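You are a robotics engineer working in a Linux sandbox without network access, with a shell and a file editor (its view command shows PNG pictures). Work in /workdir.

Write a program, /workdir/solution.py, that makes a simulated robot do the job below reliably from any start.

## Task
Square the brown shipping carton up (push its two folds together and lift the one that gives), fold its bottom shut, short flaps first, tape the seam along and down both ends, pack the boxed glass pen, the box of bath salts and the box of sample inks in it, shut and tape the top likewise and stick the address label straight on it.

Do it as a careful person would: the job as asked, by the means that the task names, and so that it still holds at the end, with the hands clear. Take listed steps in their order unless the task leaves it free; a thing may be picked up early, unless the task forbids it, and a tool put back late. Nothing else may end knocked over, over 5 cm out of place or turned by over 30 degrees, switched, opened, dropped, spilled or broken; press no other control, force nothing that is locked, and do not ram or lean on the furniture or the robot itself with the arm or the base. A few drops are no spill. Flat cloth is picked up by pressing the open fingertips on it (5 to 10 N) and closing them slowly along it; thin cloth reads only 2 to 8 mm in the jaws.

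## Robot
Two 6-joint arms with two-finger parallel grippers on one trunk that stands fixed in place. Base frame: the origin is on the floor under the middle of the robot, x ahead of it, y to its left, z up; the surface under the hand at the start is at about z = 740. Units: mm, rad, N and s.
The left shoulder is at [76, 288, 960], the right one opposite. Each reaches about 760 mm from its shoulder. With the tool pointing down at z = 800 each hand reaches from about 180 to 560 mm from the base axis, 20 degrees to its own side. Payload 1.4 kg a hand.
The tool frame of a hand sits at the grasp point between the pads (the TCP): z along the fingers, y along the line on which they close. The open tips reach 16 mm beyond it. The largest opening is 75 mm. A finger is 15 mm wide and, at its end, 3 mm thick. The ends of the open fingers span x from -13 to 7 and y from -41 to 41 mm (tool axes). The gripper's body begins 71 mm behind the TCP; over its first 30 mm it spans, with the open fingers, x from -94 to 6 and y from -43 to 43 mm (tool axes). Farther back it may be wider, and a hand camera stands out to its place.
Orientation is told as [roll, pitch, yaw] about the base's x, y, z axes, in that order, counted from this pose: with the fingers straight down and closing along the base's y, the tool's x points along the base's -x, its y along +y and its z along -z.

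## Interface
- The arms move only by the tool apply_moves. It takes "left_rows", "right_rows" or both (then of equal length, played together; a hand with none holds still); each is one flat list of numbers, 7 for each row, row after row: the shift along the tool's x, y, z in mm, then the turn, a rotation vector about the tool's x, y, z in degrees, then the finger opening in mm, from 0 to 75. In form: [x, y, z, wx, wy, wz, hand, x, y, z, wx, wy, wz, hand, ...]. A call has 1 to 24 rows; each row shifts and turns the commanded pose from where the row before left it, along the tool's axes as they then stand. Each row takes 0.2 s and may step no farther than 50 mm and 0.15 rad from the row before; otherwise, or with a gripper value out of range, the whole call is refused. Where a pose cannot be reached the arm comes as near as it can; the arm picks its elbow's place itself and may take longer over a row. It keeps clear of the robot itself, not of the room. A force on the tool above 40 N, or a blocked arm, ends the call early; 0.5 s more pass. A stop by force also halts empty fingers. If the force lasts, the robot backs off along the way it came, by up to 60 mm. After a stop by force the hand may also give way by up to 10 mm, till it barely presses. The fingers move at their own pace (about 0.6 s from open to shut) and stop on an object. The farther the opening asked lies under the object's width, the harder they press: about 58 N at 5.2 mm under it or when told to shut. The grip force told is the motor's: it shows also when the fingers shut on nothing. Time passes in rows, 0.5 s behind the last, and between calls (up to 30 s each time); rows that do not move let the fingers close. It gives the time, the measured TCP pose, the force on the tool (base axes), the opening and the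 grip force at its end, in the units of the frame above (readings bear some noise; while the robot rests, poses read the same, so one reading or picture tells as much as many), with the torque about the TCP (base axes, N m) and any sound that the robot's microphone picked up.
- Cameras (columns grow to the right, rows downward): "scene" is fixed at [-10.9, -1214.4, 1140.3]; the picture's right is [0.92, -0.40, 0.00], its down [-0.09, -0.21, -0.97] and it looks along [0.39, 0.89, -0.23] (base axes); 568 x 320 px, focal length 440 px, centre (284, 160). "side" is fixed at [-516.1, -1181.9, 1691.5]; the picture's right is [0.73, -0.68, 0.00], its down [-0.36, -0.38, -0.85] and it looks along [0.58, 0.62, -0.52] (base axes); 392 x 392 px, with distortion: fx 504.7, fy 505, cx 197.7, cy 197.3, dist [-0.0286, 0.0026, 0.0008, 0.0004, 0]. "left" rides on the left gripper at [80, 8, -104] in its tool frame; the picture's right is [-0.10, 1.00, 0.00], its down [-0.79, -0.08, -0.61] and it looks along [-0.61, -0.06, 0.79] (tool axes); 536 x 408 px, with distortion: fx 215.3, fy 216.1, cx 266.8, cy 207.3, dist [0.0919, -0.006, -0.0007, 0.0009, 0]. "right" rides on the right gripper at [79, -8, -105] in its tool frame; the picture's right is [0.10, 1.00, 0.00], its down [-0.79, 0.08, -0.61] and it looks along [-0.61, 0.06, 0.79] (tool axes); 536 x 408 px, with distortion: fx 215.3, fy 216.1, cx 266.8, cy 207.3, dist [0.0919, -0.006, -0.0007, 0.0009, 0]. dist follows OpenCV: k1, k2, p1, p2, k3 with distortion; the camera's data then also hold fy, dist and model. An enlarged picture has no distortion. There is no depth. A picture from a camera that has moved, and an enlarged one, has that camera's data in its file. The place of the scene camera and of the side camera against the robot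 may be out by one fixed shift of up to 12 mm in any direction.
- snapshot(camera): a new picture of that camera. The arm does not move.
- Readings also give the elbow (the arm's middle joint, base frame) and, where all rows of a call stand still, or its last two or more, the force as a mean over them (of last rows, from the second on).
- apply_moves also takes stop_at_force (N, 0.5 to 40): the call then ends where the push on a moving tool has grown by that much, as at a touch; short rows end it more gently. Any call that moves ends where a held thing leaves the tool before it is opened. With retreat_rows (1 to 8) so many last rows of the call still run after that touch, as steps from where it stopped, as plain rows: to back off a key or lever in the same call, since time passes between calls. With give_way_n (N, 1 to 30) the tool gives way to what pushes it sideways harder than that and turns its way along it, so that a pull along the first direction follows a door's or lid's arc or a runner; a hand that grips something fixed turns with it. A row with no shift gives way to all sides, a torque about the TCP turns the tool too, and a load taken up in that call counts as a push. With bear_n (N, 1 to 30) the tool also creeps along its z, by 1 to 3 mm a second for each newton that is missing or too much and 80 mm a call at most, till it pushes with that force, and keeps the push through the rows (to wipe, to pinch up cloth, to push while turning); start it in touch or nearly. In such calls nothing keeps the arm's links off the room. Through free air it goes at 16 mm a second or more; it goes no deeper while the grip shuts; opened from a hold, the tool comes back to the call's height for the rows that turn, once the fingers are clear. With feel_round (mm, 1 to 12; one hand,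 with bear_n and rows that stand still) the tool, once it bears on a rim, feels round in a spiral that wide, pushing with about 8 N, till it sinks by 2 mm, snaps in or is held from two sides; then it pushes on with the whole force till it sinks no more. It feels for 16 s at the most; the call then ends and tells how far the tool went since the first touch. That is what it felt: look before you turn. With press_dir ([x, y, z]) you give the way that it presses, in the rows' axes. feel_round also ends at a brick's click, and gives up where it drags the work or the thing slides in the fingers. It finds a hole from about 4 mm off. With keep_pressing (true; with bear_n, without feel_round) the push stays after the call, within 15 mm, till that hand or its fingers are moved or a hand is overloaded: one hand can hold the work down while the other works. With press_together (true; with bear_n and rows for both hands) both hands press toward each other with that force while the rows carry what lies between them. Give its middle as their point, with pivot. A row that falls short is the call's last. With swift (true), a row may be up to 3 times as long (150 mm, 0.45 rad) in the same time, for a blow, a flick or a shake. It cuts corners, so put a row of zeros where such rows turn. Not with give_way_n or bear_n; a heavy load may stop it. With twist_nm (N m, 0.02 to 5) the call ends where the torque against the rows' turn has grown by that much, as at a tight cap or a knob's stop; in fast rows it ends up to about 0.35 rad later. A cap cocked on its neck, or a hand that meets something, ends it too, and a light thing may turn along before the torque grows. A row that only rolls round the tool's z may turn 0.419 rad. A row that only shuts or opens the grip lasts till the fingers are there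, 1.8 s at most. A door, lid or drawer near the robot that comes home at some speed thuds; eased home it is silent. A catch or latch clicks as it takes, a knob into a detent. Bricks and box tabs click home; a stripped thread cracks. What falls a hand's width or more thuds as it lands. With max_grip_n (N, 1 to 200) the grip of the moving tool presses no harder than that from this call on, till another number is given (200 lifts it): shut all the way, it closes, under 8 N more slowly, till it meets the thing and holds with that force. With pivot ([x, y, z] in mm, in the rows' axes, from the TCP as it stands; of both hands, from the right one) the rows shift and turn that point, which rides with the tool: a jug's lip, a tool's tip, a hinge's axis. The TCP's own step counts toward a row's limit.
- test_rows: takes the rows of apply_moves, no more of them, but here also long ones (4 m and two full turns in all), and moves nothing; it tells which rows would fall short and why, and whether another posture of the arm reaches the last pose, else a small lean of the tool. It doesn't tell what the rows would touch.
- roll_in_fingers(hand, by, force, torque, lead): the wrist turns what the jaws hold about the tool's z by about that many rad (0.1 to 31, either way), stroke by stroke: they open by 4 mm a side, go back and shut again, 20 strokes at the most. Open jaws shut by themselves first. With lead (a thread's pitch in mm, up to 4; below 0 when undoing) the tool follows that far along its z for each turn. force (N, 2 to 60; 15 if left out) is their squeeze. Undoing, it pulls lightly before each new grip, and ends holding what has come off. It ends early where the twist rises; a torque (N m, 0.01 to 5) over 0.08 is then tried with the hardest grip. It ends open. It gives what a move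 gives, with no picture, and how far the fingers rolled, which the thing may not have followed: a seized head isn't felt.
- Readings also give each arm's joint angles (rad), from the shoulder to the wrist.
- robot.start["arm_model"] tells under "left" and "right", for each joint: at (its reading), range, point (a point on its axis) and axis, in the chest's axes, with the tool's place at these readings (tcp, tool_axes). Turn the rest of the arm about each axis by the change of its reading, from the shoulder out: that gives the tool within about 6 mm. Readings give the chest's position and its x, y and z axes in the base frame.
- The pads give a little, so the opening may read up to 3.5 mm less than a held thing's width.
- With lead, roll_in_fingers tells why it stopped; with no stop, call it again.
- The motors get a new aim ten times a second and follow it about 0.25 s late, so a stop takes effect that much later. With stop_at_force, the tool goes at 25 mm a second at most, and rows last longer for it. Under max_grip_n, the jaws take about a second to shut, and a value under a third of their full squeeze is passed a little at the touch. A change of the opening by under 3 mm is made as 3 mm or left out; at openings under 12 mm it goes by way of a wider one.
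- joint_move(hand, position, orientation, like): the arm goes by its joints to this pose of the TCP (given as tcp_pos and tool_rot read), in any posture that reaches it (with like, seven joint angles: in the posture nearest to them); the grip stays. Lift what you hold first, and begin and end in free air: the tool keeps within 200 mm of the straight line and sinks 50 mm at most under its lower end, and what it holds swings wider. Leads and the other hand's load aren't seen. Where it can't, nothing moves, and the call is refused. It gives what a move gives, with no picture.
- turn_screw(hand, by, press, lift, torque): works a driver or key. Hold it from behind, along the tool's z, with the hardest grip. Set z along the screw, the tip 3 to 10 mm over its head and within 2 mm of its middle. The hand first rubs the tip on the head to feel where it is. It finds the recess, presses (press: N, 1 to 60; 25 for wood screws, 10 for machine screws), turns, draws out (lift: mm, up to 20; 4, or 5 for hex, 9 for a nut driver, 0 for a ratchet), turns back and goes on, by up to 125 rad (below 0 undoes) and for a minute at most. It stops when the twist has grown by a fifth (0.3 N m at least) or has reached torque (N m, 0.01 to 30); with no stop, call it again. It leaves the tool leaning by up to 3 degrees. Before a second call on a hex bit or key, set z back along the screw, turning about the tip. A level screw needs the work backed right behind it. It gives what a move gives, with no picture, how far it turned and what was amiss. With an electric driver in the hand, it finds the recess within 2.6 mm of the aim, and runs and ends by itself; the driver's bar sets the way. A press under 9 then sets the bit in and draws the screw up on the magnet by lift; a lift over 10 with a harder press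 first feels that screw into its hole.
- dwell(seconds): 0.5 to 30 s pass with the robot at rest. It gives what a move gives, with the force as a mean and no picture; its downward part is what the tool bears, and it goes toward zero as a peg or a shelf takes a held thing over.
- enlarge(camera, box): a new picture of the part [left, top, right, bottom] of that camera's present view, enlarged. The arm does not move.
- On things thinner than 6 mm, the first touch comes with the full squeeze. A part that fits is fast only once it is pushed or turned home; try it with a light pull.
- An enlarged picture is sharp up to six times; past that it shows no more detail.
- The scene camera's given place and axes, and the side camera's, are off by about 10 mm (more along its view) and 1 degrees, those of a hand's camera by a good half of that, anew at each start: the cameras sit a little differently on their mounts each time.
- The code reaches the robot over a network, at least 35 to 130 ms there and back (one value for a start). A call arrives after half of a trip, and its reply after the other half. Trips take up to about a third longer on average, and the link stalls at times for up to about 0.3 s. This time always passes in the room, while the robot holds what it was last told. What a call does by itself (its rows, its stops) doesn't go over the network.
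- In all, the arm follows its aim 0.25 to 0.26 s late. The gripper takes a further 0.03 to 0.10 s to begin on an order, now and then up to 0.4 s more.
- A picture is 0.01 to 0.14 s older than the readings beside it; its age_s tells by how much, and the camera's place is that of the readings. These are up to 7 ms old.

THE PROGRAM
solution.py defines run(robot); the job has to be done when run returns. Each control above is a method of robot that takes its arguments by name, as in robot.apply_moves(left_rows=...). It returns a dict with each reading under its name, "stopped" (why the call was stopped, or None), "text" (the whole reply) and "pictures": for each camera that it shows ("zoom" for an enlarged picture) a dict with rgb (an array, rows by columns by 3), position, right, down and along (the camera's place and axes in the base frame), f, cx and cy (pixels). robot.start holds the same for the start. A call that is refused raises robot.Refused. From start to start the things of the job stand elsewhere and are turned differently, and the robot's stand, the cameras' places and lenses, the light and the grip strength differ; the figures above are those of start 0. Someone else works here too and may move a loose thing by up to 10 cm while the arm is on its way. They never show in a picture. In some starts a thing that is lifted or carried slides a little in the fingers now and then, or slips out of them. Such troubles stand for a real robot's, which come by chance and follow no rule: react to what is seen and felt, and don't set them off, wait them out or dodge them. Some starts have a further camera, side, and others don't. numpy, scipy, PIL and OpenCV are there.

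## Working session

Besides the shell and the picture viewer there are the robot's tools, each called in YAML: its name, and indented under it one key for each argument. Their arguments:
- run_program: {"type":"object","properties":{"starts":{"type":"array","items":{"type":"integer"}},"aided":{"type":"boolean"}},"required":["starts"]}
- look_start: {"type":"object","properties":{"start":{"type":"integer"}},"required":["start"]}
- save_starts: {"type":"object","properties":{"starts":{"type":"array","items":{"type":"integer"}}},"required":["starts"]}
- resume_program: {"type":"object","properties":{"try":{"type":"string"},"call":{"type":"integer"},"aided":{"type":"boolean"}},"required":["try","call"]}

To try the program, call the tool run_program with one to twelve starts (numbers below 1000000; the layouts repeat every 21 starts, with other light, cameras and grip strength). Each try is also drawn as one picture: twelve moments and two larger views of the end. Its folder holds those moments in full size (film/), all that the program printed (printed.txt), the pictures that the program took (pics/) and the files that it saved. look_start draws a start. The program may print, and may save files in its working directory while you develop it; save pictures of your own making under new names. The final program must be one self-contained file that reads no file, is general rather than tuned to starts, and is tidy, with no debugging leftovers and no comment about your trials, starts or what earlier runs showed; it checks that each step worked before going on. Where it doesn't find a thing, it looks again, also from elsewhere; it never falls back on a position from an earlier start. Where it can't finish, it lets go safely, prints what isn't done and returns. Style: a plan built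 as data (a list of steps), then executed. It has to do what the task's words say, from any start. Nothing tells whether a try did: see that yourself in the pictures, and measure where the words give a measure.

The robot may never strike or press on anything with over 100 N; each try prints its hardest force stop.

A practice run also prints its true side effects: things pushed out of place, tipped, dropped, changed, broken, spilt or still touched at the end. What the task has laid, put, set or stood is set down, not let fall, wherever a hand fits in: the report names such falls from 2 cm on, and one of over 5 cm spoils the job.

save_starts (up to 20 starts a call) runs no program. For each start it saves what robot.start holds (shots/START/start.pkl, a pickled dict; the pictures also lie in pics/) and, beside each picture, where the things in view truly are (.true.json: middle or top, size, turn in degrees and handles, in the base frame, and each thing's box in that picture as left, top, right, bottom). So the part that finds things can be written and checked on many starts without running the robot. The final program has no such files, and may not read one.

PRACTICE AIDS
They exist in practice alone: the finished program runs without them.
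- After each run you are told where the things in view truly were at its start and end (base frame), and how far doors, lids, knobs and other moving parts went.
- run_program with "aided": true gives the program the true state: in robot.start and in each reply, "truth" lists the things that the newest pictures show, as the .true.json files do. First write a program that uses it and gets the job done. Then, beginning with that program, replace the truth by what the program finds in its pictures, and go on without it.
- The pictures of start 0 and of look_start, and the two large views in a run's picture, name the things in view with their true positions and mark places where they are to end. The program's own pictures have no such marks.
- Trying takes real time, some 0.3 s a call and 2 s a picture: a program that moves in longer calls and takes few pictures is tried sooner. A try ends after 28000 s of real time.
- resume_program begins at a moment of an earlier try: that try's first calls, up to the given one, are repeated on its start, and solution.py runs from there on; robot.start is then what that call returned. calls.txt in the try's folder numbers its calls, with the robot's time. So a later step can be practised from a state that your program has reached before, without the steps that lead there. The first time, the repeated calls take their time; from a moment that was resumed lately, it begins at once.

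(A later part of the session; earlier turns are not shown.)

View /tmp/m2.png

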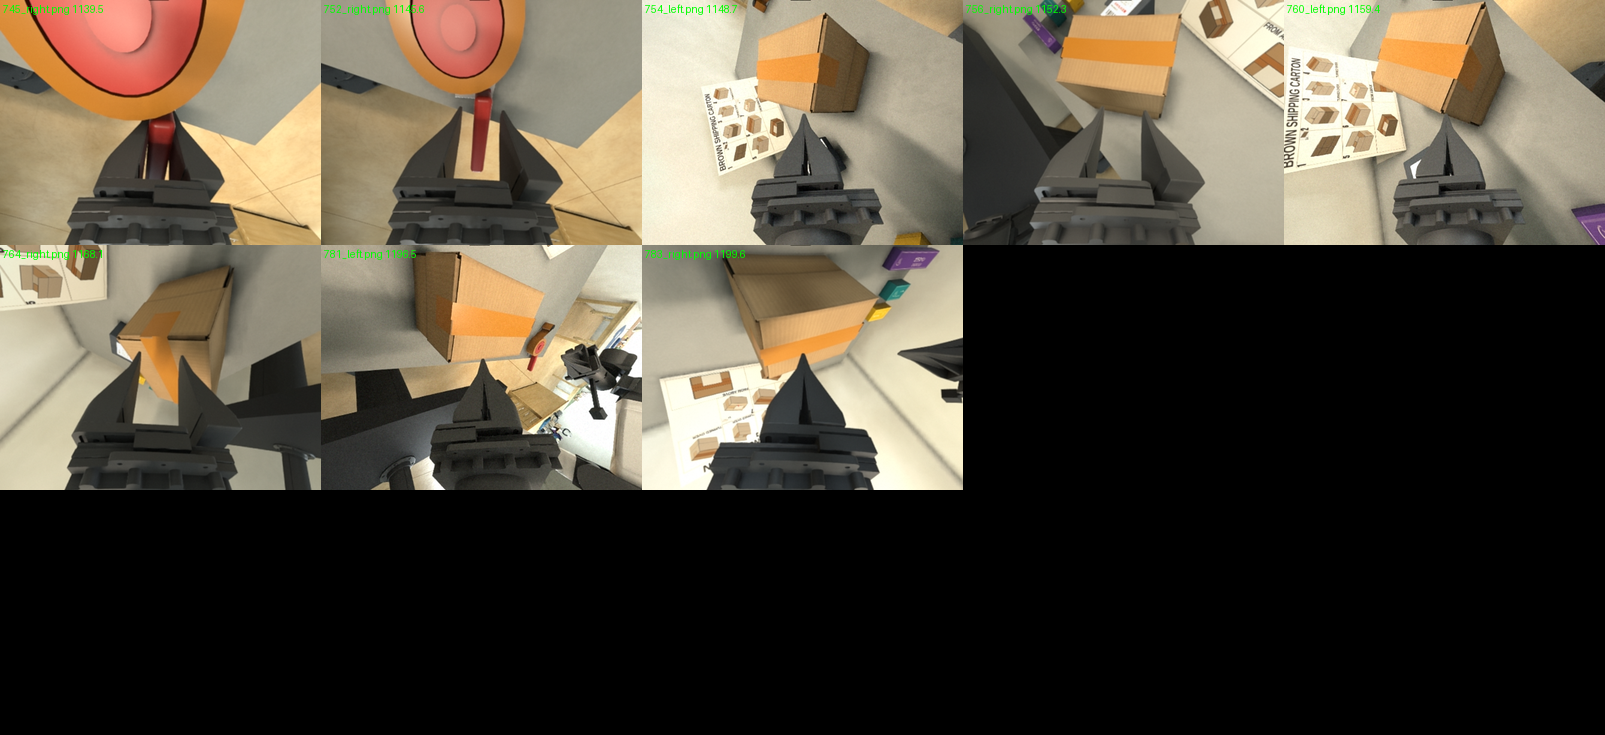

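```bash
cd /workdir && cmp solution.py runs/final_110.py
```

```text
(no output)
```

run_program:
  starts: [227,228,229,230,231,232]
  aided: false

```text
start 227: the program ran to its end; ended at 1993 s after 1161 calls; force stops 0; side effects: none; picture: runs/111_start227/film.png
truly, at the start (base frame, mm): brown shipping carton middle [412.0, -225.0, 742.0], turned -85.0 degrees; boxed glass pen middle [305.0, 75.0, 756.0], turned -91.0 degrees; brown shipping carton inside top [362.0, -229.0, 818.0], turned -85.0 degrees; box of bath salts middle [408.0, 25.0, 760.0], turned -70.0 degrees; box of sample inks middle [555.0, 118.0, 762.0], turned -104.0 degrees; address label middle [586.0, -68.0, 815.0], turned -67.0 degrees; brown shipping carton front bottom flap middle [318.0, -233.0, 742.0], turned to 0.0 degrees (shut 90.0, open 0.0); brown shipping carton left bottom flap middle [319.0, -193.0, 748.0], turned to 0.0 degrees (shut 90.0, open 0.0); brown shipping carton left wall middle [408.0, -185.0, 748.0], turned to 2.0 degrees (shut 90.0, open 0.0); brown shipping carton back bottom flap middle [331.0, -383.0, 751.0], turned to 0.0 degrees (shut 90.0, open 0.0); brown shipping carton back wall middle [425.0, -374.0, 751.0], turned to 178.0 degrees (shut 90.0, open 0.0); brown shipping carton front top flap middle [505.0, -217.0, 742.0], turned to 0.0 degrees (shut 90.0, open 0.0); brown shipping carton right bottom flap middle [339.0, -422.0, 744.0], turned to -0.0 degrees (shut 90.0, open 0.0); brown shipping carton left top flap middle [498.0, -177.0, 748.0], turned to 0.0 degrees (shut 90.0, open 0.0); brown shipping carton right wall middle [428.0, -415.0, 744.0], turned to 2.0 degrees (shut 90.0, open 0.0); brown shipping carton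 back top flap middle [518.0, -366.0, 751.0], turned to 0.0 degrees (shut 90.0, open 0.0)
truly, at the end (base frame, mm): brown shipping carton middle [391.0, -168.0, 797.0], turned -40.0 degrees; boxed glass pen middle [372.0, -191.0, 764.0], turned -44.0 degrees; brown shipping carton inside top [341.0, -226.0, 748.0], turned -40.0 degrees; box of bath salts middle [330.0, -239.0, 767.0], turned 138.0 degrees; box of sample inks middle [328.0, -242.0, 810.0], turned -131.0 degrees; address label middle [319.0, -249.0, 855.0], turned -130.0 degrees; brown shipping carton back top flap middle [316.0, -256.0, 853.0], turned to 90.3 degrees (shut 90.0, open 0.0); brown shipping carton right top flap middle [401.0, -278.0, 848.0], turned to 91.4 degrees (shut 90.0, open 0.0); brown shipping carton back wall middle [291.0, -285.0, 797.0], turned to 90.1 degrees (shut 90.0, open 0.0); brown shipping carton front top flap middle [366.0, -197.0, 853.0], turned to 90.2 degrees (shut 90.0, open 0.0); brown shipping carton left top flap middle [281.0, -176.0, 849.0], turned to 90.0 degrees (shut 90.0, open 0.0); brown shipping carton right wall middle [430.0, -302.0, 797.0], turned to 89.9 degrees (shut 90.0, open 0.0); brown shipping carton back bottom flap middle [316.0, -256.0, 742.0], turned to 90.0 degrees (shut 90.0, open 0.0); brown shipping carton left wall middle [252.0, -151.0, 797.0], turned to 89.9 degrees (shut 90.0, open 0.0); brown shipping carton left bottom flap middle [281.0, -176.0, 745.0], turned to 89.7 degrees (shut 90.0, open 0.0); brown shipping carton front bottom flap middle [366.0, -197.0, 742.0], turned to 90.0 degrees (shut 90.0, open 0.0)
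truly, parts that move: brown shipping carton front bottom flap turns from 90 (shut) to 0 (open) degrees: 0 at the start, -0.6 to 90.3 on the way, 90 at the end; brown shipping carton left bottom flap turns from 90 (shut) to 0 (open) degrees: 0 at the start, 0 to 146.7 on the way, 89.7 at the end; brown shipping carton left wall turns from 90 (shut) to 0 (open) degrees: 2 at the start, 2 to 135 on the way, 89.9 at the end; brown shipping carton back bottom flap turns from 90 (shut) to 0 (open) degrees: 0 at the start, -0.1 to 90.3 on the way, 90 at the end; brown shipping carton back wall turns from 90 (shut) to 0 (open) degrees: 178 at the start, 45 to 178 on the way, 90.1 at the end; brown shipping carton front top flap turns from 90 (shut) to 0 (open) degrees: 0 at the start, -1 to 90.4 on the way, 90.2 at the end; brown shipping carton right bottom flap turns from 90 (shut) to 0 (open) degrees: -0 at the start, -0 to 149.7 on the way, 89.7 at the end; brown shipping carton left top flap turns from 90 (shut) to 0 (open) degrees: 0 at the start, 0 to 146 on the way, 90 at the end
tape the bottom: the tape does not stick
Done.

start 228: the program ran to its end; ended at 1528 s after 924 calls; force stops 0; side effects: none; picture: runs/111_start228/film.png
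truly, at the start (base frame, mm): brown shipping carton middle [475.0, -175.0, 742.0], turned -90.0 degrees; boxed glass pen middle [382.0, 198.0, 756.0], turned 86.0 degrees; brown shipping carton inside top [425.0, -175.0, 818.0], turned -90.0 degrees; box of bath salts middle [492.0, 219.0, 760.0], turned -48.0 degrees; box of sample inks middle [358.0, -7.0, 762.0], turned -144.0 degrees; address label middle [600.0, 70.0, 815.0], turned -90.0 degrees; brown shipping carton front bottom flap middle [381.0, -175.0, 742.0], turned to 0.0 degrees (shut 90.0, open 0.0); brown shipping carton left bottom flap middle [385.0, -135.0, 748.0], turned to 0.0 degrees (shut 90.0, open 0.0); brown shipping carton back bottom flap middle [381.0, -325.0, 751.0], turned to 0.0 degrees (shut 90.0, open 0.0); brown shipping carton left wall middle [475.0, -135.0, 748.0], turned to 2.0 degrees (shut 90.0, open 0.0); brown shipping carton right bottom flap middle [385.0, -365.0, 744.0], turned to -0.0 degrees (shut 90.0, open 0.0); brown shipping carton back wall middle [475.0, -325.0, 751.0], turned to 178.0 degrees (shut 90.0, open 0.0); brown shipping carton right wall middle [475.0, -365.0, 744.0], turned to 2.0 degrees (shut 90.0, open 0.0); brown shipping carton left top flap middle [565.0, -135.0, 748.0], turned to 0.0 degrees (shut 90.0, open 0.0); brown shipping carton front top flap middle [569.0, -175.0, 742.0], turned to 0.0 degrees (shut 90.0, open 0.0); brown shipping carton back top flap middle [569.0, -325.0, 751.0], turned to 0.0 degrees (shut 90.0, open 0.0)
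truly, at the end (base frame, mm): brown shipping carton middle [499.0, -124.0, 797.0], turned -48.0 degrees; boxed glass pen middle [479.0, -141.0, 764.0], turned -50.0 degrees; brown shipping carton inside top [442.0, -175.0, 748.0], turned -48.0 degrees; box of bath salts middle [430.0, -188.0, 767.0], turned 132.0 degrees; box of sample inks middle [427.0, -190.0, 810.0], turned -139.0 degrees; address label middle [417.0, -192.0, 855.0], turned -138.0 degrees; brown shipping carton back top flap middle [412.0, -200.0, 853.0], turned to 90.3 degrees (shut 90.0, open 0.0); brown shipping carton back wall middle [383.0, -225.0, 797.0], turned to 89.5 degrees (shut 90.0, open 0.0); brown shipping carton right top flap middle [494.0, -233.0, 849.0], turned to 90.0 degrees (shut 90.0, open 0.0); brown shipping carton left top flap middle [388.0, -116.0, 849.0], turned to 90.0 degrees (shut 90.0, open 0.0); brown shipping carton right wall middle [519.0, -262.0, 797.0], turned to 90.5 degrees (shut 90.0, open 0.0); brown shipping carton front top flap middle [470.0, -149.0, 853.0], turned to 90.2 degrees (shut 90.0, open 0.0); brown shipping carton back bottom flap middle [412.0, -200.0, 742.0], turned to 90.0 degrees (shut 90.0, open 0.0); brown shipping carton left wall middle [363.0, -87.0, 797.0], turned to 90.5 degrees (shut 90.0, open 0.0); red tape gun middle [484.0, -594.0, 769.0], turned 10.0 degrees; brown shipping carton left bottom flap middle [388.0, -116.0, 745.0], turned to 89.7 degrees (shut 90.0, open 0.0)
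truly, parts that move: brown shipping carton front bottom flap turns from 90 (shut) to 0 (open) degrees: 0 at the start, -0.6 to 90.3 on the way, 90 at the end; brown shipping carton left bottom flap turns from 90 (shut) to 0 (open) degrees: 0 at the start, 0 to 145.5 on the way, 89.7 at the end; brown shipping carton back bottom flap turns from 90 (shut) to 0 (open) degrees: 0 at the start, -0.5 to 90.3 on the way, 90 at the end; brown shipping carton left wall turns from 90 (shut) to 0 (open) degrees: 2 at the start, 2 to 135 on the way, 90.5 at the end; brown shipping carton right bottom flap turns from 90 (shut) to 0 (open) degrees: -0 at the start, -0 to 147.9 on the way, 89.7 at the end; brown shipping carton back wall turns from 90 (shut) to 0 (open) degrees: 178 at the start, 45 to 178 on the way, 89.5 at the end; brown shipping carton right wall turns from 90 (shut) to 0 (open) degrees: 2 at the start, 2 to 135 on the way, 90.5 at the end; brown shipping carton left top flap turns from 90 (shut) to 0 (open) degrees: 0 at the start, 0 to 147.2 on the way, 90 at the end
Done.

start 229: the program ran to its end; ended at 809 s after 338 calls; force stops 0; side effects: none; picture: runs/111_start229/film.png
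truly, at the start (base frame, mm): brown shipping carton middle [402.0, -219.0, 742.0], turned -105.0 degrees; boxed glass pen middle [249.0, 150.0, 756.0], turned -78.0 degrees; brown shipping carton inside top [354.0, -206.0, 818.0], turned -105.0 degrees; box of bath salts middle [404.0, 171.0, 760.0], turned 9.0 degrees; box of sample inks middle [353.0, -24.0, 762.0], turned -8.0 degrees; address label middle [500.0, 20.0, 815.0], turned -90.0 degrees; brown shipping carton front bottom flap middle [311.0, -194.0, 742.0], turned to 0.0 degrees (shut 90.0, open 0.0); brown shipping carton back bottom flap middle [271.0, -339.0, 751.0], turned to 0.0 degrees (shut 90.0, open 0.0); brown shipping carton left bottom flap middle [326.0, -157.0, 748.0], turned to 0.0 degrees (shut 90.0, open 0.0); brown shipping carton back wall middle [362.0, -364.0, 751.0], turned to 178.0 degrees (shut 90.0, open 0.0); brown shipping carton left wall middle [412.0, -180.0, 748.0], turned to 2.0 degrees (shut 90.0, open 0.0); brown shipping carton right bottom flap middle [264.0, -378.0, 744.0], turned to -0.0 degrees (shut 90.0, open 0.0); brown shipping carton right wall middle [351.0, -403.0, 744.0], turned to 2.0 degrees (shut 90.0, open 0.0); brown shipping carton front top flap middle [492.0, -244.0, 742.0], turned to 0.0 degrees (shut 90.0, open 0.0); brown shipping carton back top flap middle [452.0, -389.0, 751.0], turned to 0.0 degrees (shut 90.0, open 0.0); brown shipping carton left top flap middle [499.0, -204.0, 748.0], turned to 0.0 degrees (shut 90.0, open 0.0)
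truly, at the end (base frame, mm): brown shipping carton middle [261.0, -201.0, 871.0], turned -97.0 degrees; boxed glass pen middle [537.0, 279.0, 756.0], turned -90.0 degrees; brown shipping carton inside top [338.0, -211.0, 921.0], turned -97.0 degrees; box of bath salts middle [404.0, 171.0, 760.0], turned 9.0 degrees; box of sample inks middle [385.0, 296.0, 762.0], turned 91.0 degrees; address label middle [500.0, 20.0, 815.0], turned -90.0 degrees; brown shipping carton right bottom flap middle [323.0, -329.0, 961.0], turned to 0.0 degrees (shut 90.0, open 0.0); brown shipping carton right wall middle [323.0, -329.0, 871.0], turned to 88.3 degrees (shut 90.0, open 0.0); brown shipping carton front bottom flap middle [261.0, -201.0, 965.0], turned to 0.1 degrees (shut 90.0, open 0.0); brown shipping carton back bottom flap middle [413.0, -225.0, 965.0], turned to 0.3 degrees (shut 90.0, open 0.0); brown shipping carton right top flap middle [323.0, -329.0, 782.0], turned to 0.0 degrees (shut 90.0, open 0.0); brown shipping carton back wall middle [413.0, -225.0, 871.0], turned to 91.7 degrees (shut 90.0, open 0.0); brown shipping carton front top flap middle [261.0, -201.0, 778.0], turned to -0.4 degrees (shut 90.0, open 0.0); brown shipping carton left bottom flap middle [352.0, -97.0, 961.0], turned to 0.2 degrees (shut 90.0, open 0.0); brown shipping carton back top flap middle [412.0, -224.0, 778.0], turned to 1.3 degrees (shut 90.0, open 0.0); brown shipping carton left wall middle [352.0, -97.0, 871.0], turned to 88.3 degrees (shut 90.0, open 0.0)
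truly, parts that move: brown shipping carton front bottom flap turns from 90 (shut) to 0 (open) degrees: 0 at the start, 0 to 0.1 on the way, 0.1 at the end; brown shipping carton back bottom flap turns from 90 (shut) to 0 (open) degrees: 0 at the start, 0 to 0.3 on the way, 0.3 at the end; brown shipping carton left bottom flap turns from 90 (shut) to 0 (open) degrees: 0 at the start, 0 to 0.2 on the way, 0.2 at the end; brown shipping carton back wall turns from 90 (shut) to 0 (open) degrees: 178 at the start, 45 to 178 on the way, 91.7 at the end; brown shipping carton left wall turns from 90 (shut) to 0 (open) degrees: 2 at the start, 2 to 135 on the way, 88.3 at the end; brown shipping carton right bottom flap turns from 90 (shut) to 0 (open) degrees: -0 at the start, -0 to -0 on the way, 0 at the end; brown shipping carton right wall turns from 90 (shut) to 0 (open) degrees: 2 at the start, 2 to 135 on the way, 88.3 at the end; brown shipping carton front top flap turns from 90 (shut) to 0 (open) degrees: 0 at the start, -0.4 to 0.2 on the way, -0.4 at the end
push the carton's folds together: the fingertips have slipped off the carton
fold the short flaps of the bottom: the right arm finds no free way
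fold the short flaps of the bottom: the right arm finds no free way
fold the short flaps of the bottom: the right arm finds no free way
fold the short flaps of the bottom: the right arm finds no free way
fold the short flaps of the bottom: the right arm finds no free way
Not done: fold the short flaps of the bottom; fold the long flaps of the bottom; tape the bottom; stand the carton upright; pack the pen; pack the bath salts; pack the inks; fold the short flaps of the top; fold the long flaps of the top; tape the top; stick the label on

start 230: the program ran to its end; ended at 1518 s after 920 calls; force stops 0; side effects: none; picture: runs/111_start230/film.png
truly, at the start (base frame, mm): brown shipping carton middle [498.0, -94.0, 742.0], turned -89.0 degrees; boxed glass pen middle [417.0, 143.0, 756.0], turned -94.0 degrees; brown shipping carton inside top [448.0, -95.0, 818.0], turned -89.0 degrees; box of bath salts middle [507.0, 316.0, 760.0], turned 101.0 degrees; box of sample inks middle [557.0, 85.0, 762.0], turned 134.0 degrees; address label middle [681.0, 119.0, 815.0], turned -90.0 degrees; brown shipping carton left bottom flap middle [407.0, -55.0, 748.0], turned to 0.0 degrees (shut 90.0, open 0.0); brown shipping carton front bottom flap middle [404.0, -95.0, 742.0], turned to 0.0 degrees (shut 90.0, open 0.0); brown shipping carton back bottom flap middle [406.0, -245.0, 751.0], turned to 0.0 degrees (shut 90.0, open 0.0); brown shipping carton left wall middle [497.0, -54.0, 748.0], turned to 2.0 degrees (shut 90.0, open 0.0); brown shipping carton back wall middle [500.0, -244.0, 751.0], turned to 178.0 degrees (shut 90.0, open 0.0); brown shipping carton left top flap middle [587.0, -53.0, 748.0], turned to 0.0 degrees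 (shut 90.0, open 0.0); brown shipping carton right wall middle [500.0, -284.0, 744.0], turned to 2.0 degrees (shut 90.0, open 0.0); label feeder middle [707.0, 119.0, 777.0], turned -90.0 degrees; brown shipping carton front top flap middle [592.0, -93.0, 742.0], turned to 0.0 degrees (shut 90.0, open 0.0); brown shipping carton back top flap middle [593.0, -243.0, 751.0], turned to 0.0 degrees (shut 90.0, open 0.0)
truly, at the end (base frame, mm): brown shipping carton middle [498.0, -118.0, 797.0], turned -49.0 degrees; boxed glass pen middle [475.0, -140.0, 764.0], turned 129.0 degrees; brown shipping carton inside top [440.0, -169.0, 748.0], turned -49.0 degrees; box of bath salts middle [425.0, -182.0, 767.0], turned 131.0 degrees; box of sample inks middle [421.0, -184.0, 810.0], turned 40.0 degrees; address label middle [413.0, -185.0, 855.0], turned -140.0 degrees; brown shipping carton back top flap middle [411.0, -194.0, 853.0], turned to 90.2 degrees (shut 90.0, open 0.0); brown shipping carton back wall middle [382.0, -219.0, 797.0], turned to 89.9 degrees (shut 90.0, open 0.0); brown shipping carton right top flap middle [492.0, -228.0, 849.0], turned to 89.9 degrees (shut 90.0, open 0.0); brown shipping carton left top flap middle [388.0, -109.0, 849.0], turned to 89.9 degrees (shut 90.0, open 0.0); brown shipping carton right wall middle [516.0, -257.0, 797.0], turned to 90.1 degrees (shut 90.0, open 0.0); brown shipping carton front top flap middle [469.0, -143.0, 853.0], turned to 90.2 degrees (shut 90.0, open 0.0); brown shipping carton back bottom flap middle [411.0, -194.0, 742.0], turned to 90.0 degrees (shut 90.0, open 0.0); red tape gun middle [518.0, -480.0, 769.0], turned 8.0 degrees; brown shipping carton left wall middle [363.0, -81.0, 797.0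], turned to 90.1 degrees (shut 90.0, open 0.0); brown shipping carton left bottom flap middle [388.0, -109.0, 745.0], turned to 89.7 degrees (shut 90.0, open 0.0)
truly, parts that move: brown shipping carton left bottom flap turns from 90 (shut) to 0 (open) degrees: 0 at the start, 0 to 150.9 on the way, 89.7 at the end; brown shipping carton front bottom flap turns from 90 (shut) to 0 (open) degrees: 0 at the start, 0 to 90.3 on the way, 90 at the end; brown shipping carton back bottom flap turns from 90 (shut) to 0 (open) degrees: 0 at the start, 0 to 90.3 on the way, 90 at the end; brown shipping carton left wall turns from 90 (shut) to 0 (open) degrees: 2 at the start, 2 to 135 on the way, 90.1 at the end; brown shipping carton back wall turns from 90 (shut) to 0 (open) degrees: 178 at the start, 45 to 178 on the way, 89.9 at the end; brown shipping carton left top flap turns from 90 (shut) to 0 (open) degrees: 0 at the start, 0 to 144.4 on the way, 89.9 at the end; brown shipping carton right wall turns from 90 (shut) to 0 (open) degrees: 2 at the start, 2 to 135 on the way, 90.1 at the end; brown shipping carton front top flap turns from 90 (shut) to 0 (open) degrees: 0 at the start, -0.1 to 90.3 on the way, 90.2 at the end
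Done.

start 231: the program ran to its end; ended at 1568 s after 977 calls; force stops 0; side effects: none; picture: runs/111_start231/film.png
truly, at the start (base frame, mm): brown shipping carton middle [401.0, -168.0, 742.0], turned -86.0 degrees; boxed glass pen middle [242.0, 63.0, 756.0], turned -83.0 degrees; brown shipping carton inside top [352.0, -172.0, 818.0], turned -86.0 degrees; box of bath salts middle [381.0, 147.0, 760.0], turned -46.0 degrees; box of sample inks middle [416.0, 22.0, 762.0], turned 27.0 degrees; address label middle [534.0, 62.0, 815.0], turned -78.0 degrees; brown shipping carton left bottom flap middle [308.0, -135.0, 748.0], turned to 0.0 degrees (shut 90.0, open 0.0); brown shipping carton front bottom flap middle [308.0, -175.0, 742.0], turned to 0.0 degrees (shut 90.0, open 0.0); brown shipping carton left wall middle [398.0, -128.0, 748.0], turned to 2.0 degrees (shut 90.0, open 0.0); brown shipping carton back bottom flap middle [319.0, -325.0, 751.0], turned to 0.0 degrees (shut 90.0, open 0.0); brown shipping carton back wall middle [413.0, -317.0, 751.0], turned to 178.0 degrees (shut 90.0, open 0.0); brown shipping carton left top flap middle [488.0, -121.0, 748.0], turned to 0.0 degrees (shut 90.0, open 0.0); brown shipping carton front top flap middle [495.0, -161.0, 742.0], turned to 0.0 degrees (shut 90.0, open 0.0); brown shipping carton right bottom flap middle [326.0, -364.0, 744.0], turned to -0.0 degrees (shut 90.0, open 0.0); brown shipping carton right wall middle [416.0, -357.0, 744.0], turned to 2.0 degrees (shut 90.0, open 0.0); brown shipping carton back top flap middle [506.0, -310.0, 751.0], turned to 0.0 degrees (shut 90.0, open 0.0)
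truly, at the end (base frame, mm): brown shipping carton middle [465.0, -130.0, 797.0], turned -55.0 degrees; boxed glass pen middle [440.0, -146.0, 764.0], turned 126.0 degrees; brown shipping carton inside top [403.0, -174.0, 748.0], turned -55.0 degrees; box of bath salts middle [393.0, -186.0, 767.0], turned 125.0 degrees; box of sample inks middle [388.0, -186.0, 810.0], turned 33.0 degrees; address label middle [372.0, -191.0, 855.0], turned -145.0 degrees; brown shipping carton back top flap middle [370.0, -196.0, 853.0], turned to 90.2 degrees (shut 90.0, open 0.0); brown shipping carton back wall middle [339.0, -218.0, 797.0], turned to 89.4 degrees (shut 90.0, open 0.0); brown shipping carton right top flap middle [448.0, -238.0, 849.0], turned to 89.9 degrees (shut 90.0, open 0.0); brown shipping carton right wall middle [470.0, -269.0, 797.0], turned to 90.6 degrees (shut 90.0, open 0.0); brown shipping carton front top flap middle [434.0, -152.0, 853.0], turned to 90.2 degrees (shut 90.0, open 0.0); brown shipping carton left top flap middle [356.0, -110.0, 849.0], turned to 89.9 degrees (shut 90.0, open 0.0); brown shipping carton back bottom flap middle [370.0, -196.0, 742.0], turned to 90.0 degrees (shut 90.0, open 0.0); red tape gun middle [403.0, -629.0, 769.0], turned 6.0 degrees; brown shipping carton left wall middle [334.0, -79.0, 797.0], turned to 90.6 degrees (shut 90.0, open 0.0); brown shipping carton front bottom flap middle [434.0, -152.0, 742.0], turned to 90.0 degrees (shut 90.0, open 0.0)
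truly, parts that move: brown shipping carton left bottom flap turns from 90 (shut) to 0 (open) degrees: 0 at the start, 0 to 136.3 on the way, 89.7 at the end; brown shipping carton front bottom flap turns from 90 (shut) to 0 (open) degrees: 0 at the start, -4.7 to 90.3 on the way, 90 at the end; brown shipping carton left wall turns from 90 (shut) to 0 (open) degrees: 2 at the start, 2 to 135 on the way, 90.6 at the end; brown shipping carton back bottom flap turns from 90 (shut) to 0 (open) degrees: 0 at the start, -3.6 to 90.3 on the way, 90 at the end; brown shipping carton back wall turns from 90 (shut) to 0 (open) degrees: 178 at the start, 45 to 178 on the way, 89.4 at the end; brown shipping carton left top flap turns from 90 (shut) to 0 (open) degrees: 0 at the start, 0 to 138.5 on the way, 89.9 at the end; brown shipping carton front top flap turns from 90 (shut) to 0 (open) degrees: 0 at the start, -0.3 to 90.3 on the way, 90.2 at the end; brown shipping carton right bottom flap turns from 90 (shut) to 0 (open) degrees: -0 at the start, -0 to 149.1 on the way, 89.7 at the end
pack the bath salts: a hand has lost what it held
Done.

start 232: the program ran to its end; ended at 1602 s after 1027 calls; force stops 0; side effects: none; picture: runs/111_start232/film.png
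truly, at the start (base frame, mm): boxed glass pen middle [414.0, 174.0, 756.0], turned -82.0 degrees; brown shipping carton inside top [443.0, -267.0, 818.0], turned -90.0 degrees; box of bath salts middle [540.0, 165.0, 760.0], turned 107.0 degrees; box of sample inks middle [438.0, -63.0, 762.0], turned 173.0 degrees; address label middle [650.0, 15.0, 815.0], turned -82.0 degrees; brown shipping carton left bottom flap middle [403.0, -226.0, 748.0], turned to 0.0 degrees (shut 90.0, open 0.0); brown shipping carton front bottom flap middle [399.0, -266.0, 742.0], turned to 0.0 degrees (shut 90.0, open 0.0); brown shipping carton back bottom flap middle [398.0, -416.0, 751.0], turned to 0.0 degrees (shut 90.0, open 0.0); brown shipping carton left wall middle [493.0, -227.0, 748.0], turned to 2.0 degrees (shut 90.0, open 0.0); brown shipping carton right bottom flap middle [402.0, -456.0, 744.0], turned to -0.0 degrees (shut 90.0, open 0.0); brown shipping carton back wall middle [492.0, -417.0, 751.0], turned to 178.0 degrees (shut 90.0, open 0.0); brown shipping carton right wall middle [492.0, -457.0, 744.0], turned to 2.0 degrees (shut 90.0, open 0.0); brown shipping carton left top flap middle [583.0, -227.0, 748.0], turned to 0.0 degrees (shut 90.0, open 0.0); brown shipping carton front top flap middle [587.0, -267.0, 742.0], turned to 0.0 degrees (shut 90.0, open 0.0); brown shipping carton back top flap middle [586.0, -417.0, 751.0], turned to 0.0 degrees (shut 90.0, open 0.0); brown shipping carton right top flap middle [582.0, -457.0, 744.0], turned to -0.0 degrees (shut 90.0, open 0.0)
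truly, at the end (base frame, mm): brown shipping carton middle [502.0, -122.0, 797.0], turned -47.0 degrees; boxed glass pen middle [475.0, -139.0, 764.0], turned -46.0 degrees; brown shipping carton inside top [447.0, -174.0, 748.0], turned -47.0 degrees; box of sample inks middle [434.0, -186.0, 810.0], turned -137.0 degrees; address label middle [418.0, -191.0, 855.0], turned -137.0 degrees; brown shipping carton back top flap middle [416.0, -199.0, 853.0], turned to 90.3 degrees (shut 90.0, open 0.0); brown shipping carton back wall middle [388.0, -225.0, 797.0], turned to 88.8 degrees (shut 90.0, open 0.0); brown shipping carton right top flap middle [500.0, -230.0, 849.0], turned to 90.0 degrees (shut 90.0, open 0.0); brown shipping carton left top flap middle [391.0, -117.0, 849.0], turned to 90.0 degrees (shut 90.0, open 0.0); brown shipping carton front top flap middle [475.0, -148.0, 853.0], turned to 90.2 degrees (shut 90.0, open 0.0); brown shipping carton right wall middle [525.0, -258.0, 797.0], turned to 91.2 degrees (shut 90.0, open 0.0); brown shipping carton back bottom flap middle [416.0, -199.0, 742.0], turned to 90.0 degrees (shut 90.0, open 0.0); brown shipping carton left wall middle [365.0, -88.0, 797.0], turned to 91.2 degrees (shut 90.0, open 0.0); brown shipping carton right bottom flap middle [500.0, -230.0, 745.0], turned to 89.7 degrees (shut 90.0, open 0.0); brown shipping carton left bottom flap middle [391.0, -117.0, 745.0], turned to 89.7 degrees (shut 90.0, open 0.0); brown shipping carton front bottom flap middle [475.0, -148.0, 742.0], turned to 90.0 degrees (shut 90.0, open 0.0)
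truly, parts that move: brown shipping carton left bottom flap turns from 90 (shut) to 0 (open) degrees: 0 at the start, 0 to 148.7 on the way, 89.7 at the end; brown shipping carton front bottom flap turns from 90 (shut) to 0 (open) degrees: 0 at the start, 0 to 90.3 on the way, 90 at the end; brown shipping carton back bottom flap turns from 90 (shut) to 0 (open) degrees: 0 at the start, 0 to 90.3 on the way, 90 at the end; brown shipping carton left wall turns from 90 (shut) to 0 (open) degrees: 2 at the start, 2 to 135 on the way, 91.2 at the end; brown shipping carton right bottom flap turns from 90 (shut) to 0 (open) degrees: -0 at the start, -0 to 147.6 on the way, 89.7 at the end; brown shipping carton back wall turns from 90 (shut) to 0 (open) degrees: 178 at the start, 45 to 178 on the way, 88.8 at the end; brown shipping carton right wall turns from 90 (shut) to 0 (open) degrees: 2 at the start, 2 to 135 on the way, 91.2 at the end; brown shipping carton left top flap turns from 90 (shut) to 0 (open) degrees: 0 at the start, 0 to 148.6 on the way, 90 at the end
pack the pen: the hand has missed the pen
Done.
```

```bash
cd /workdir; B=-2 python3 tools/endviews.py 111_start227 111_start228 111_start230; cp /tmp/m.png /tmp/ma.png; B=-2 python3 tools/endviews.py 111_start231 111_start232; cp /tmp/m.png /tmp/mb.png
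```

```text
111_start227 gaps ['911.2', '1693.6', '1939.5'] tapes ['911.2', '1693.6'] ['584_left', '588_right', '1060_left', '1064_right', '1190_right']
111_start228 gaps ['693.4', '1339.6', '1490.6'] tapes ['693.4', '1339.6'] ['444_left', '448_right', '873_left', '877_right', '958_right']
111_start230 gaps ['681.1', '1320.3', '1474.0'] tapes ['681.1', '1320.3'] ['447_left', '453_right', '861_left', '865_right', '947_right']
111_start231 gaps ['720.8', '1387.0', '1526.6'] tapes ['720.8', '1387.0'] ['461_left', '465_right', '924_left', '928_right', '1003_right']
111_start232 gaps ['681.6', '1407.5', '1554.5'] tapes ['681.6', '1407.5'] ['464_left', '473_right', '971_left', '975_right', '1056_right']
```

View /tmp/ma.png

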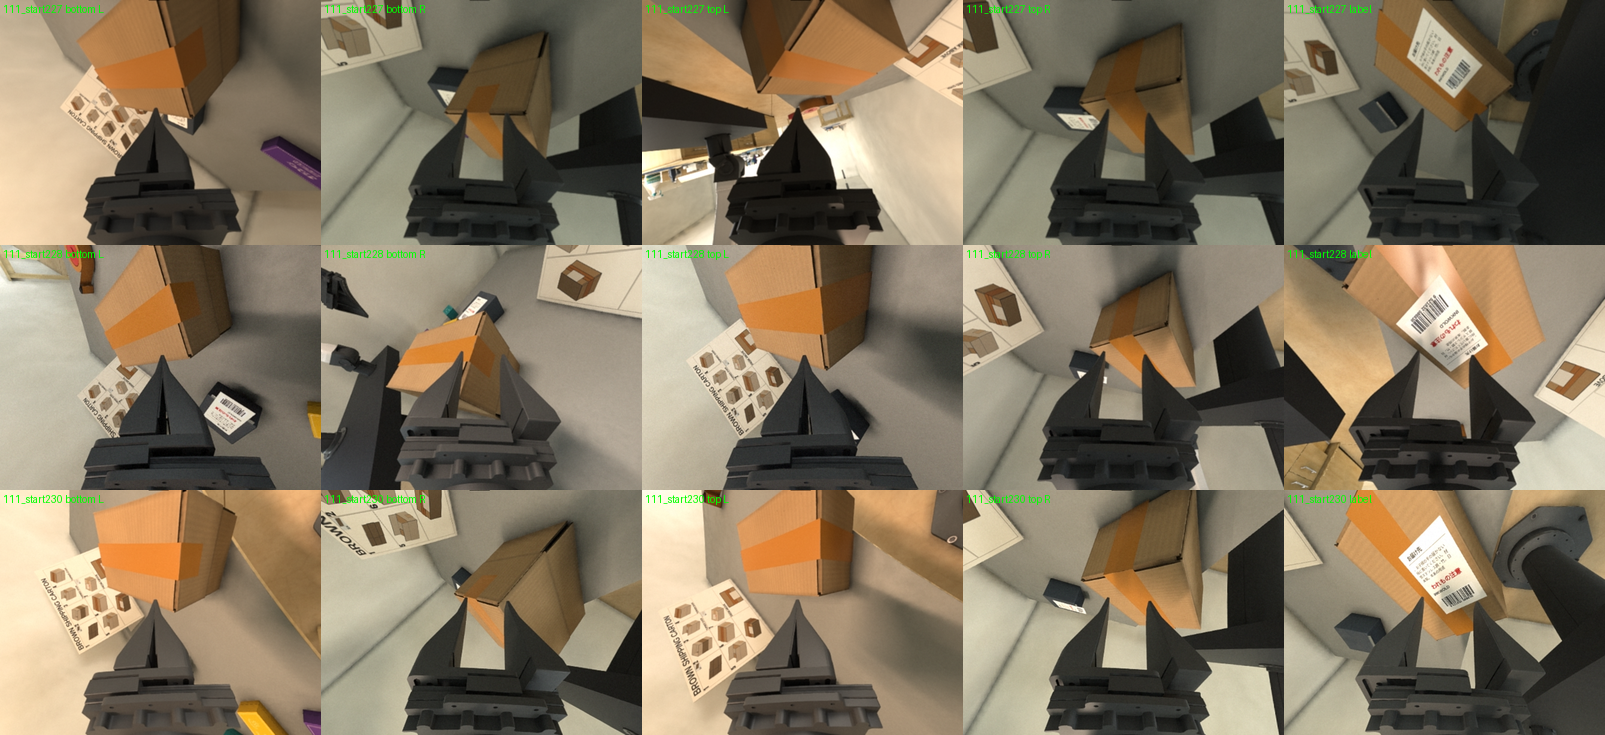

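View /tmp/mb.png

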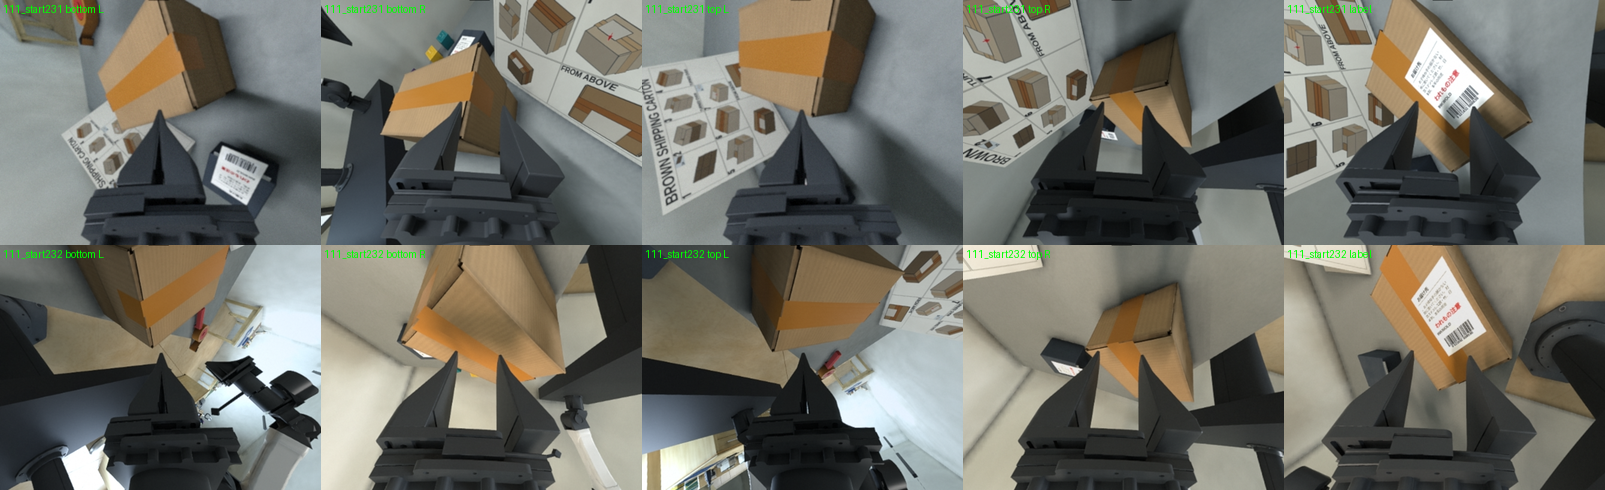

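View /workdir/runs/111_start229/film.png

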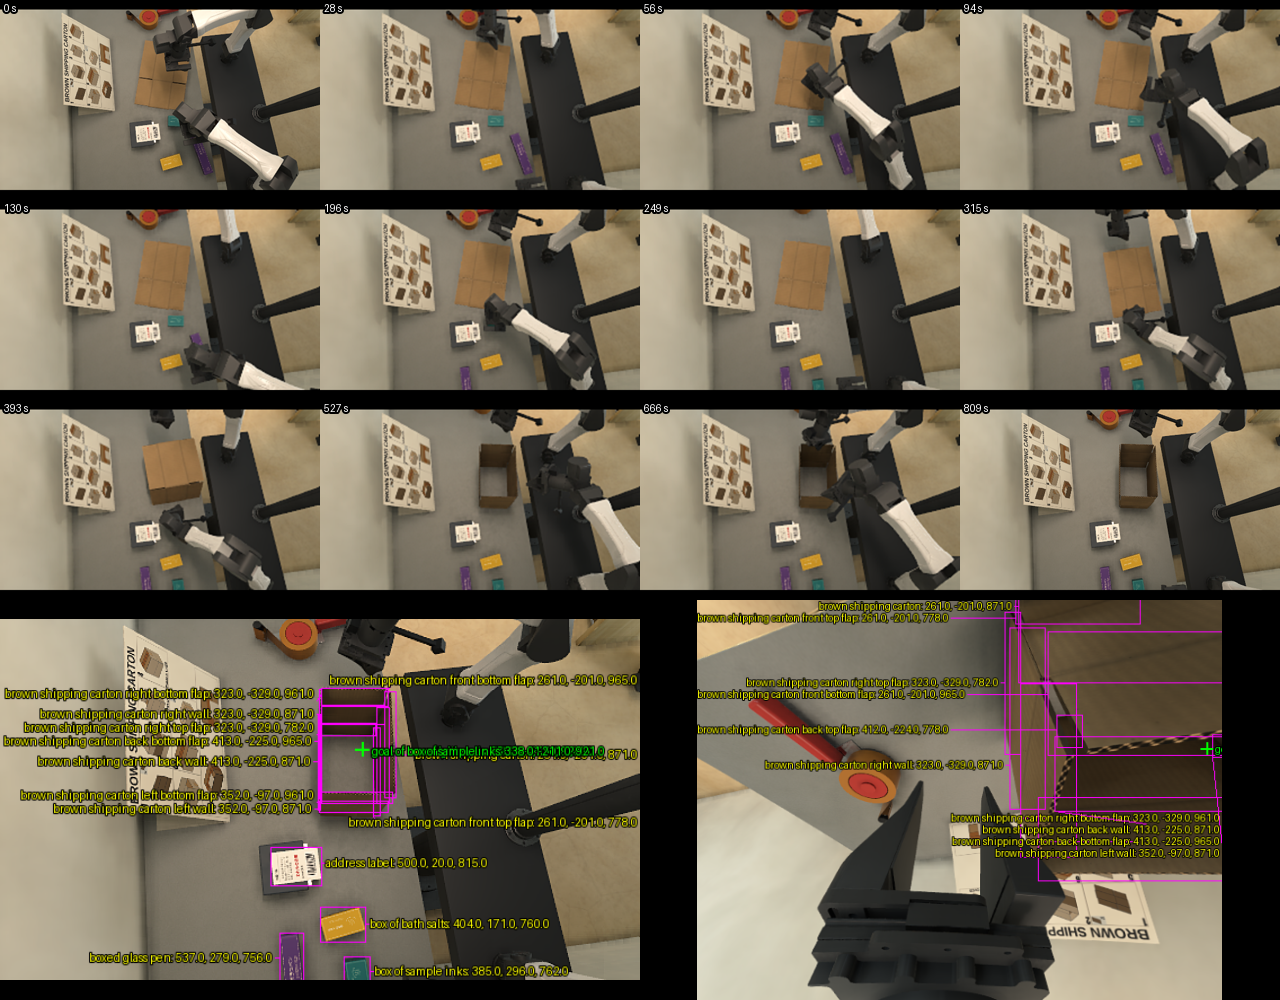

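```bash
cd /workdir && cut -c1-170 runs/111_start229/calls.txt | tail -90
```

```text
249 546.0 s apply_moves
250 547.2 s apply_moves
251 548.0 s joint_move
252 549.0 s apply_moves
253 553.6 s apply_moves
254 553.7 s snapshot
255 555.6 s apply_moves
256 555.7 s snapshot
257 559.1 s apply_moves
258 574.7 s apply_moves
259 575.5 s joint_move
260 584.5 s apply_moves
261 585.3 s apply_moves
262 601.4 s dwell
263 602.2 s joint_move
264 603.2 s apply_moves
265 604.6 s apply_moves
266 605.4 s joint_move
267 606.4 s apply_moves
268 610.4 s apply_moves
269 610.5 s snapshot
270 612.2 s apply_moves
271 612.3 s snapshot
272 615.9 s apply_moves
273 631.8 s apply_moves
274 632.6 s joint_move
275 636.5 s apply_moves
276 652.3 s dwell
277 653.1 s joint_move
278 654.1 s apply_moves
279 655.5 s apply_moves
280 656.3 s joint_move
281 657.3 s apply_moves
282 659.9 s apply_moves
283 660.0 s snapshot
284 662.7 s apply_moves
285 662.8 s snapshot
286 666.4 s apply_moves
287 682.9 s apply_moves
288 683.7 s joint_move
289 690.9 s apply_moves
290 706.4 s dwell
291 707.2 s joint_move
292 708.2 s apply_moves
293 709.4 s apply_moves
294 710.2 s joint_move
295 711.2 s apply_moves
296 715.2 s apply_moves
297 715.3 s snapshot
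298 717.2 s apply_moves
299 717.3 s snapshot
300 720.8 s apply_moves
301 736.7 s apply_moves
302 737.5 s joint_move
303 744.7 s apply_moves
304 746.5 s apply_moves
305 762.0 s dwell
306 762.8 s joint_move
307 763.8 s apply_moves
308 765.2 s apply_moves
309 766.0 s joint_move
310 767.1 s apply_moves
311 771.8 s apply_moves
312 771.9 s snapshot
313 774.0 s apply_moves
314 774.1 s snapshot
315 780.1 s apply_moves
316 780.9 s joint_move
317 782.5 s apply_moves
318 786.8 s apply_moves
319 787.6 s apply_moves
320 787.7 s snapshot
321 789.2 s apply_moves
322 790.2 s apply_moves
323 791.0 s apply_moves
324 791.9 s apply_moves
325 792.7 s apply_moves
326 794.3 s apply_moves
327 795.5 s apply_moves
328 795.6 s snapshot
329 797.7 s apply_moves
330 799.1 s apply_moves
331 799.2 s snapshot
332 800.7 s apply_moves
333 802.1 s apply_moves
334 803.3 s apply_moves
335 805.0 s apply_moves
336 805.0 s snapshot
337 807.8 s apply_moves
338 808.6 s joint_move
```

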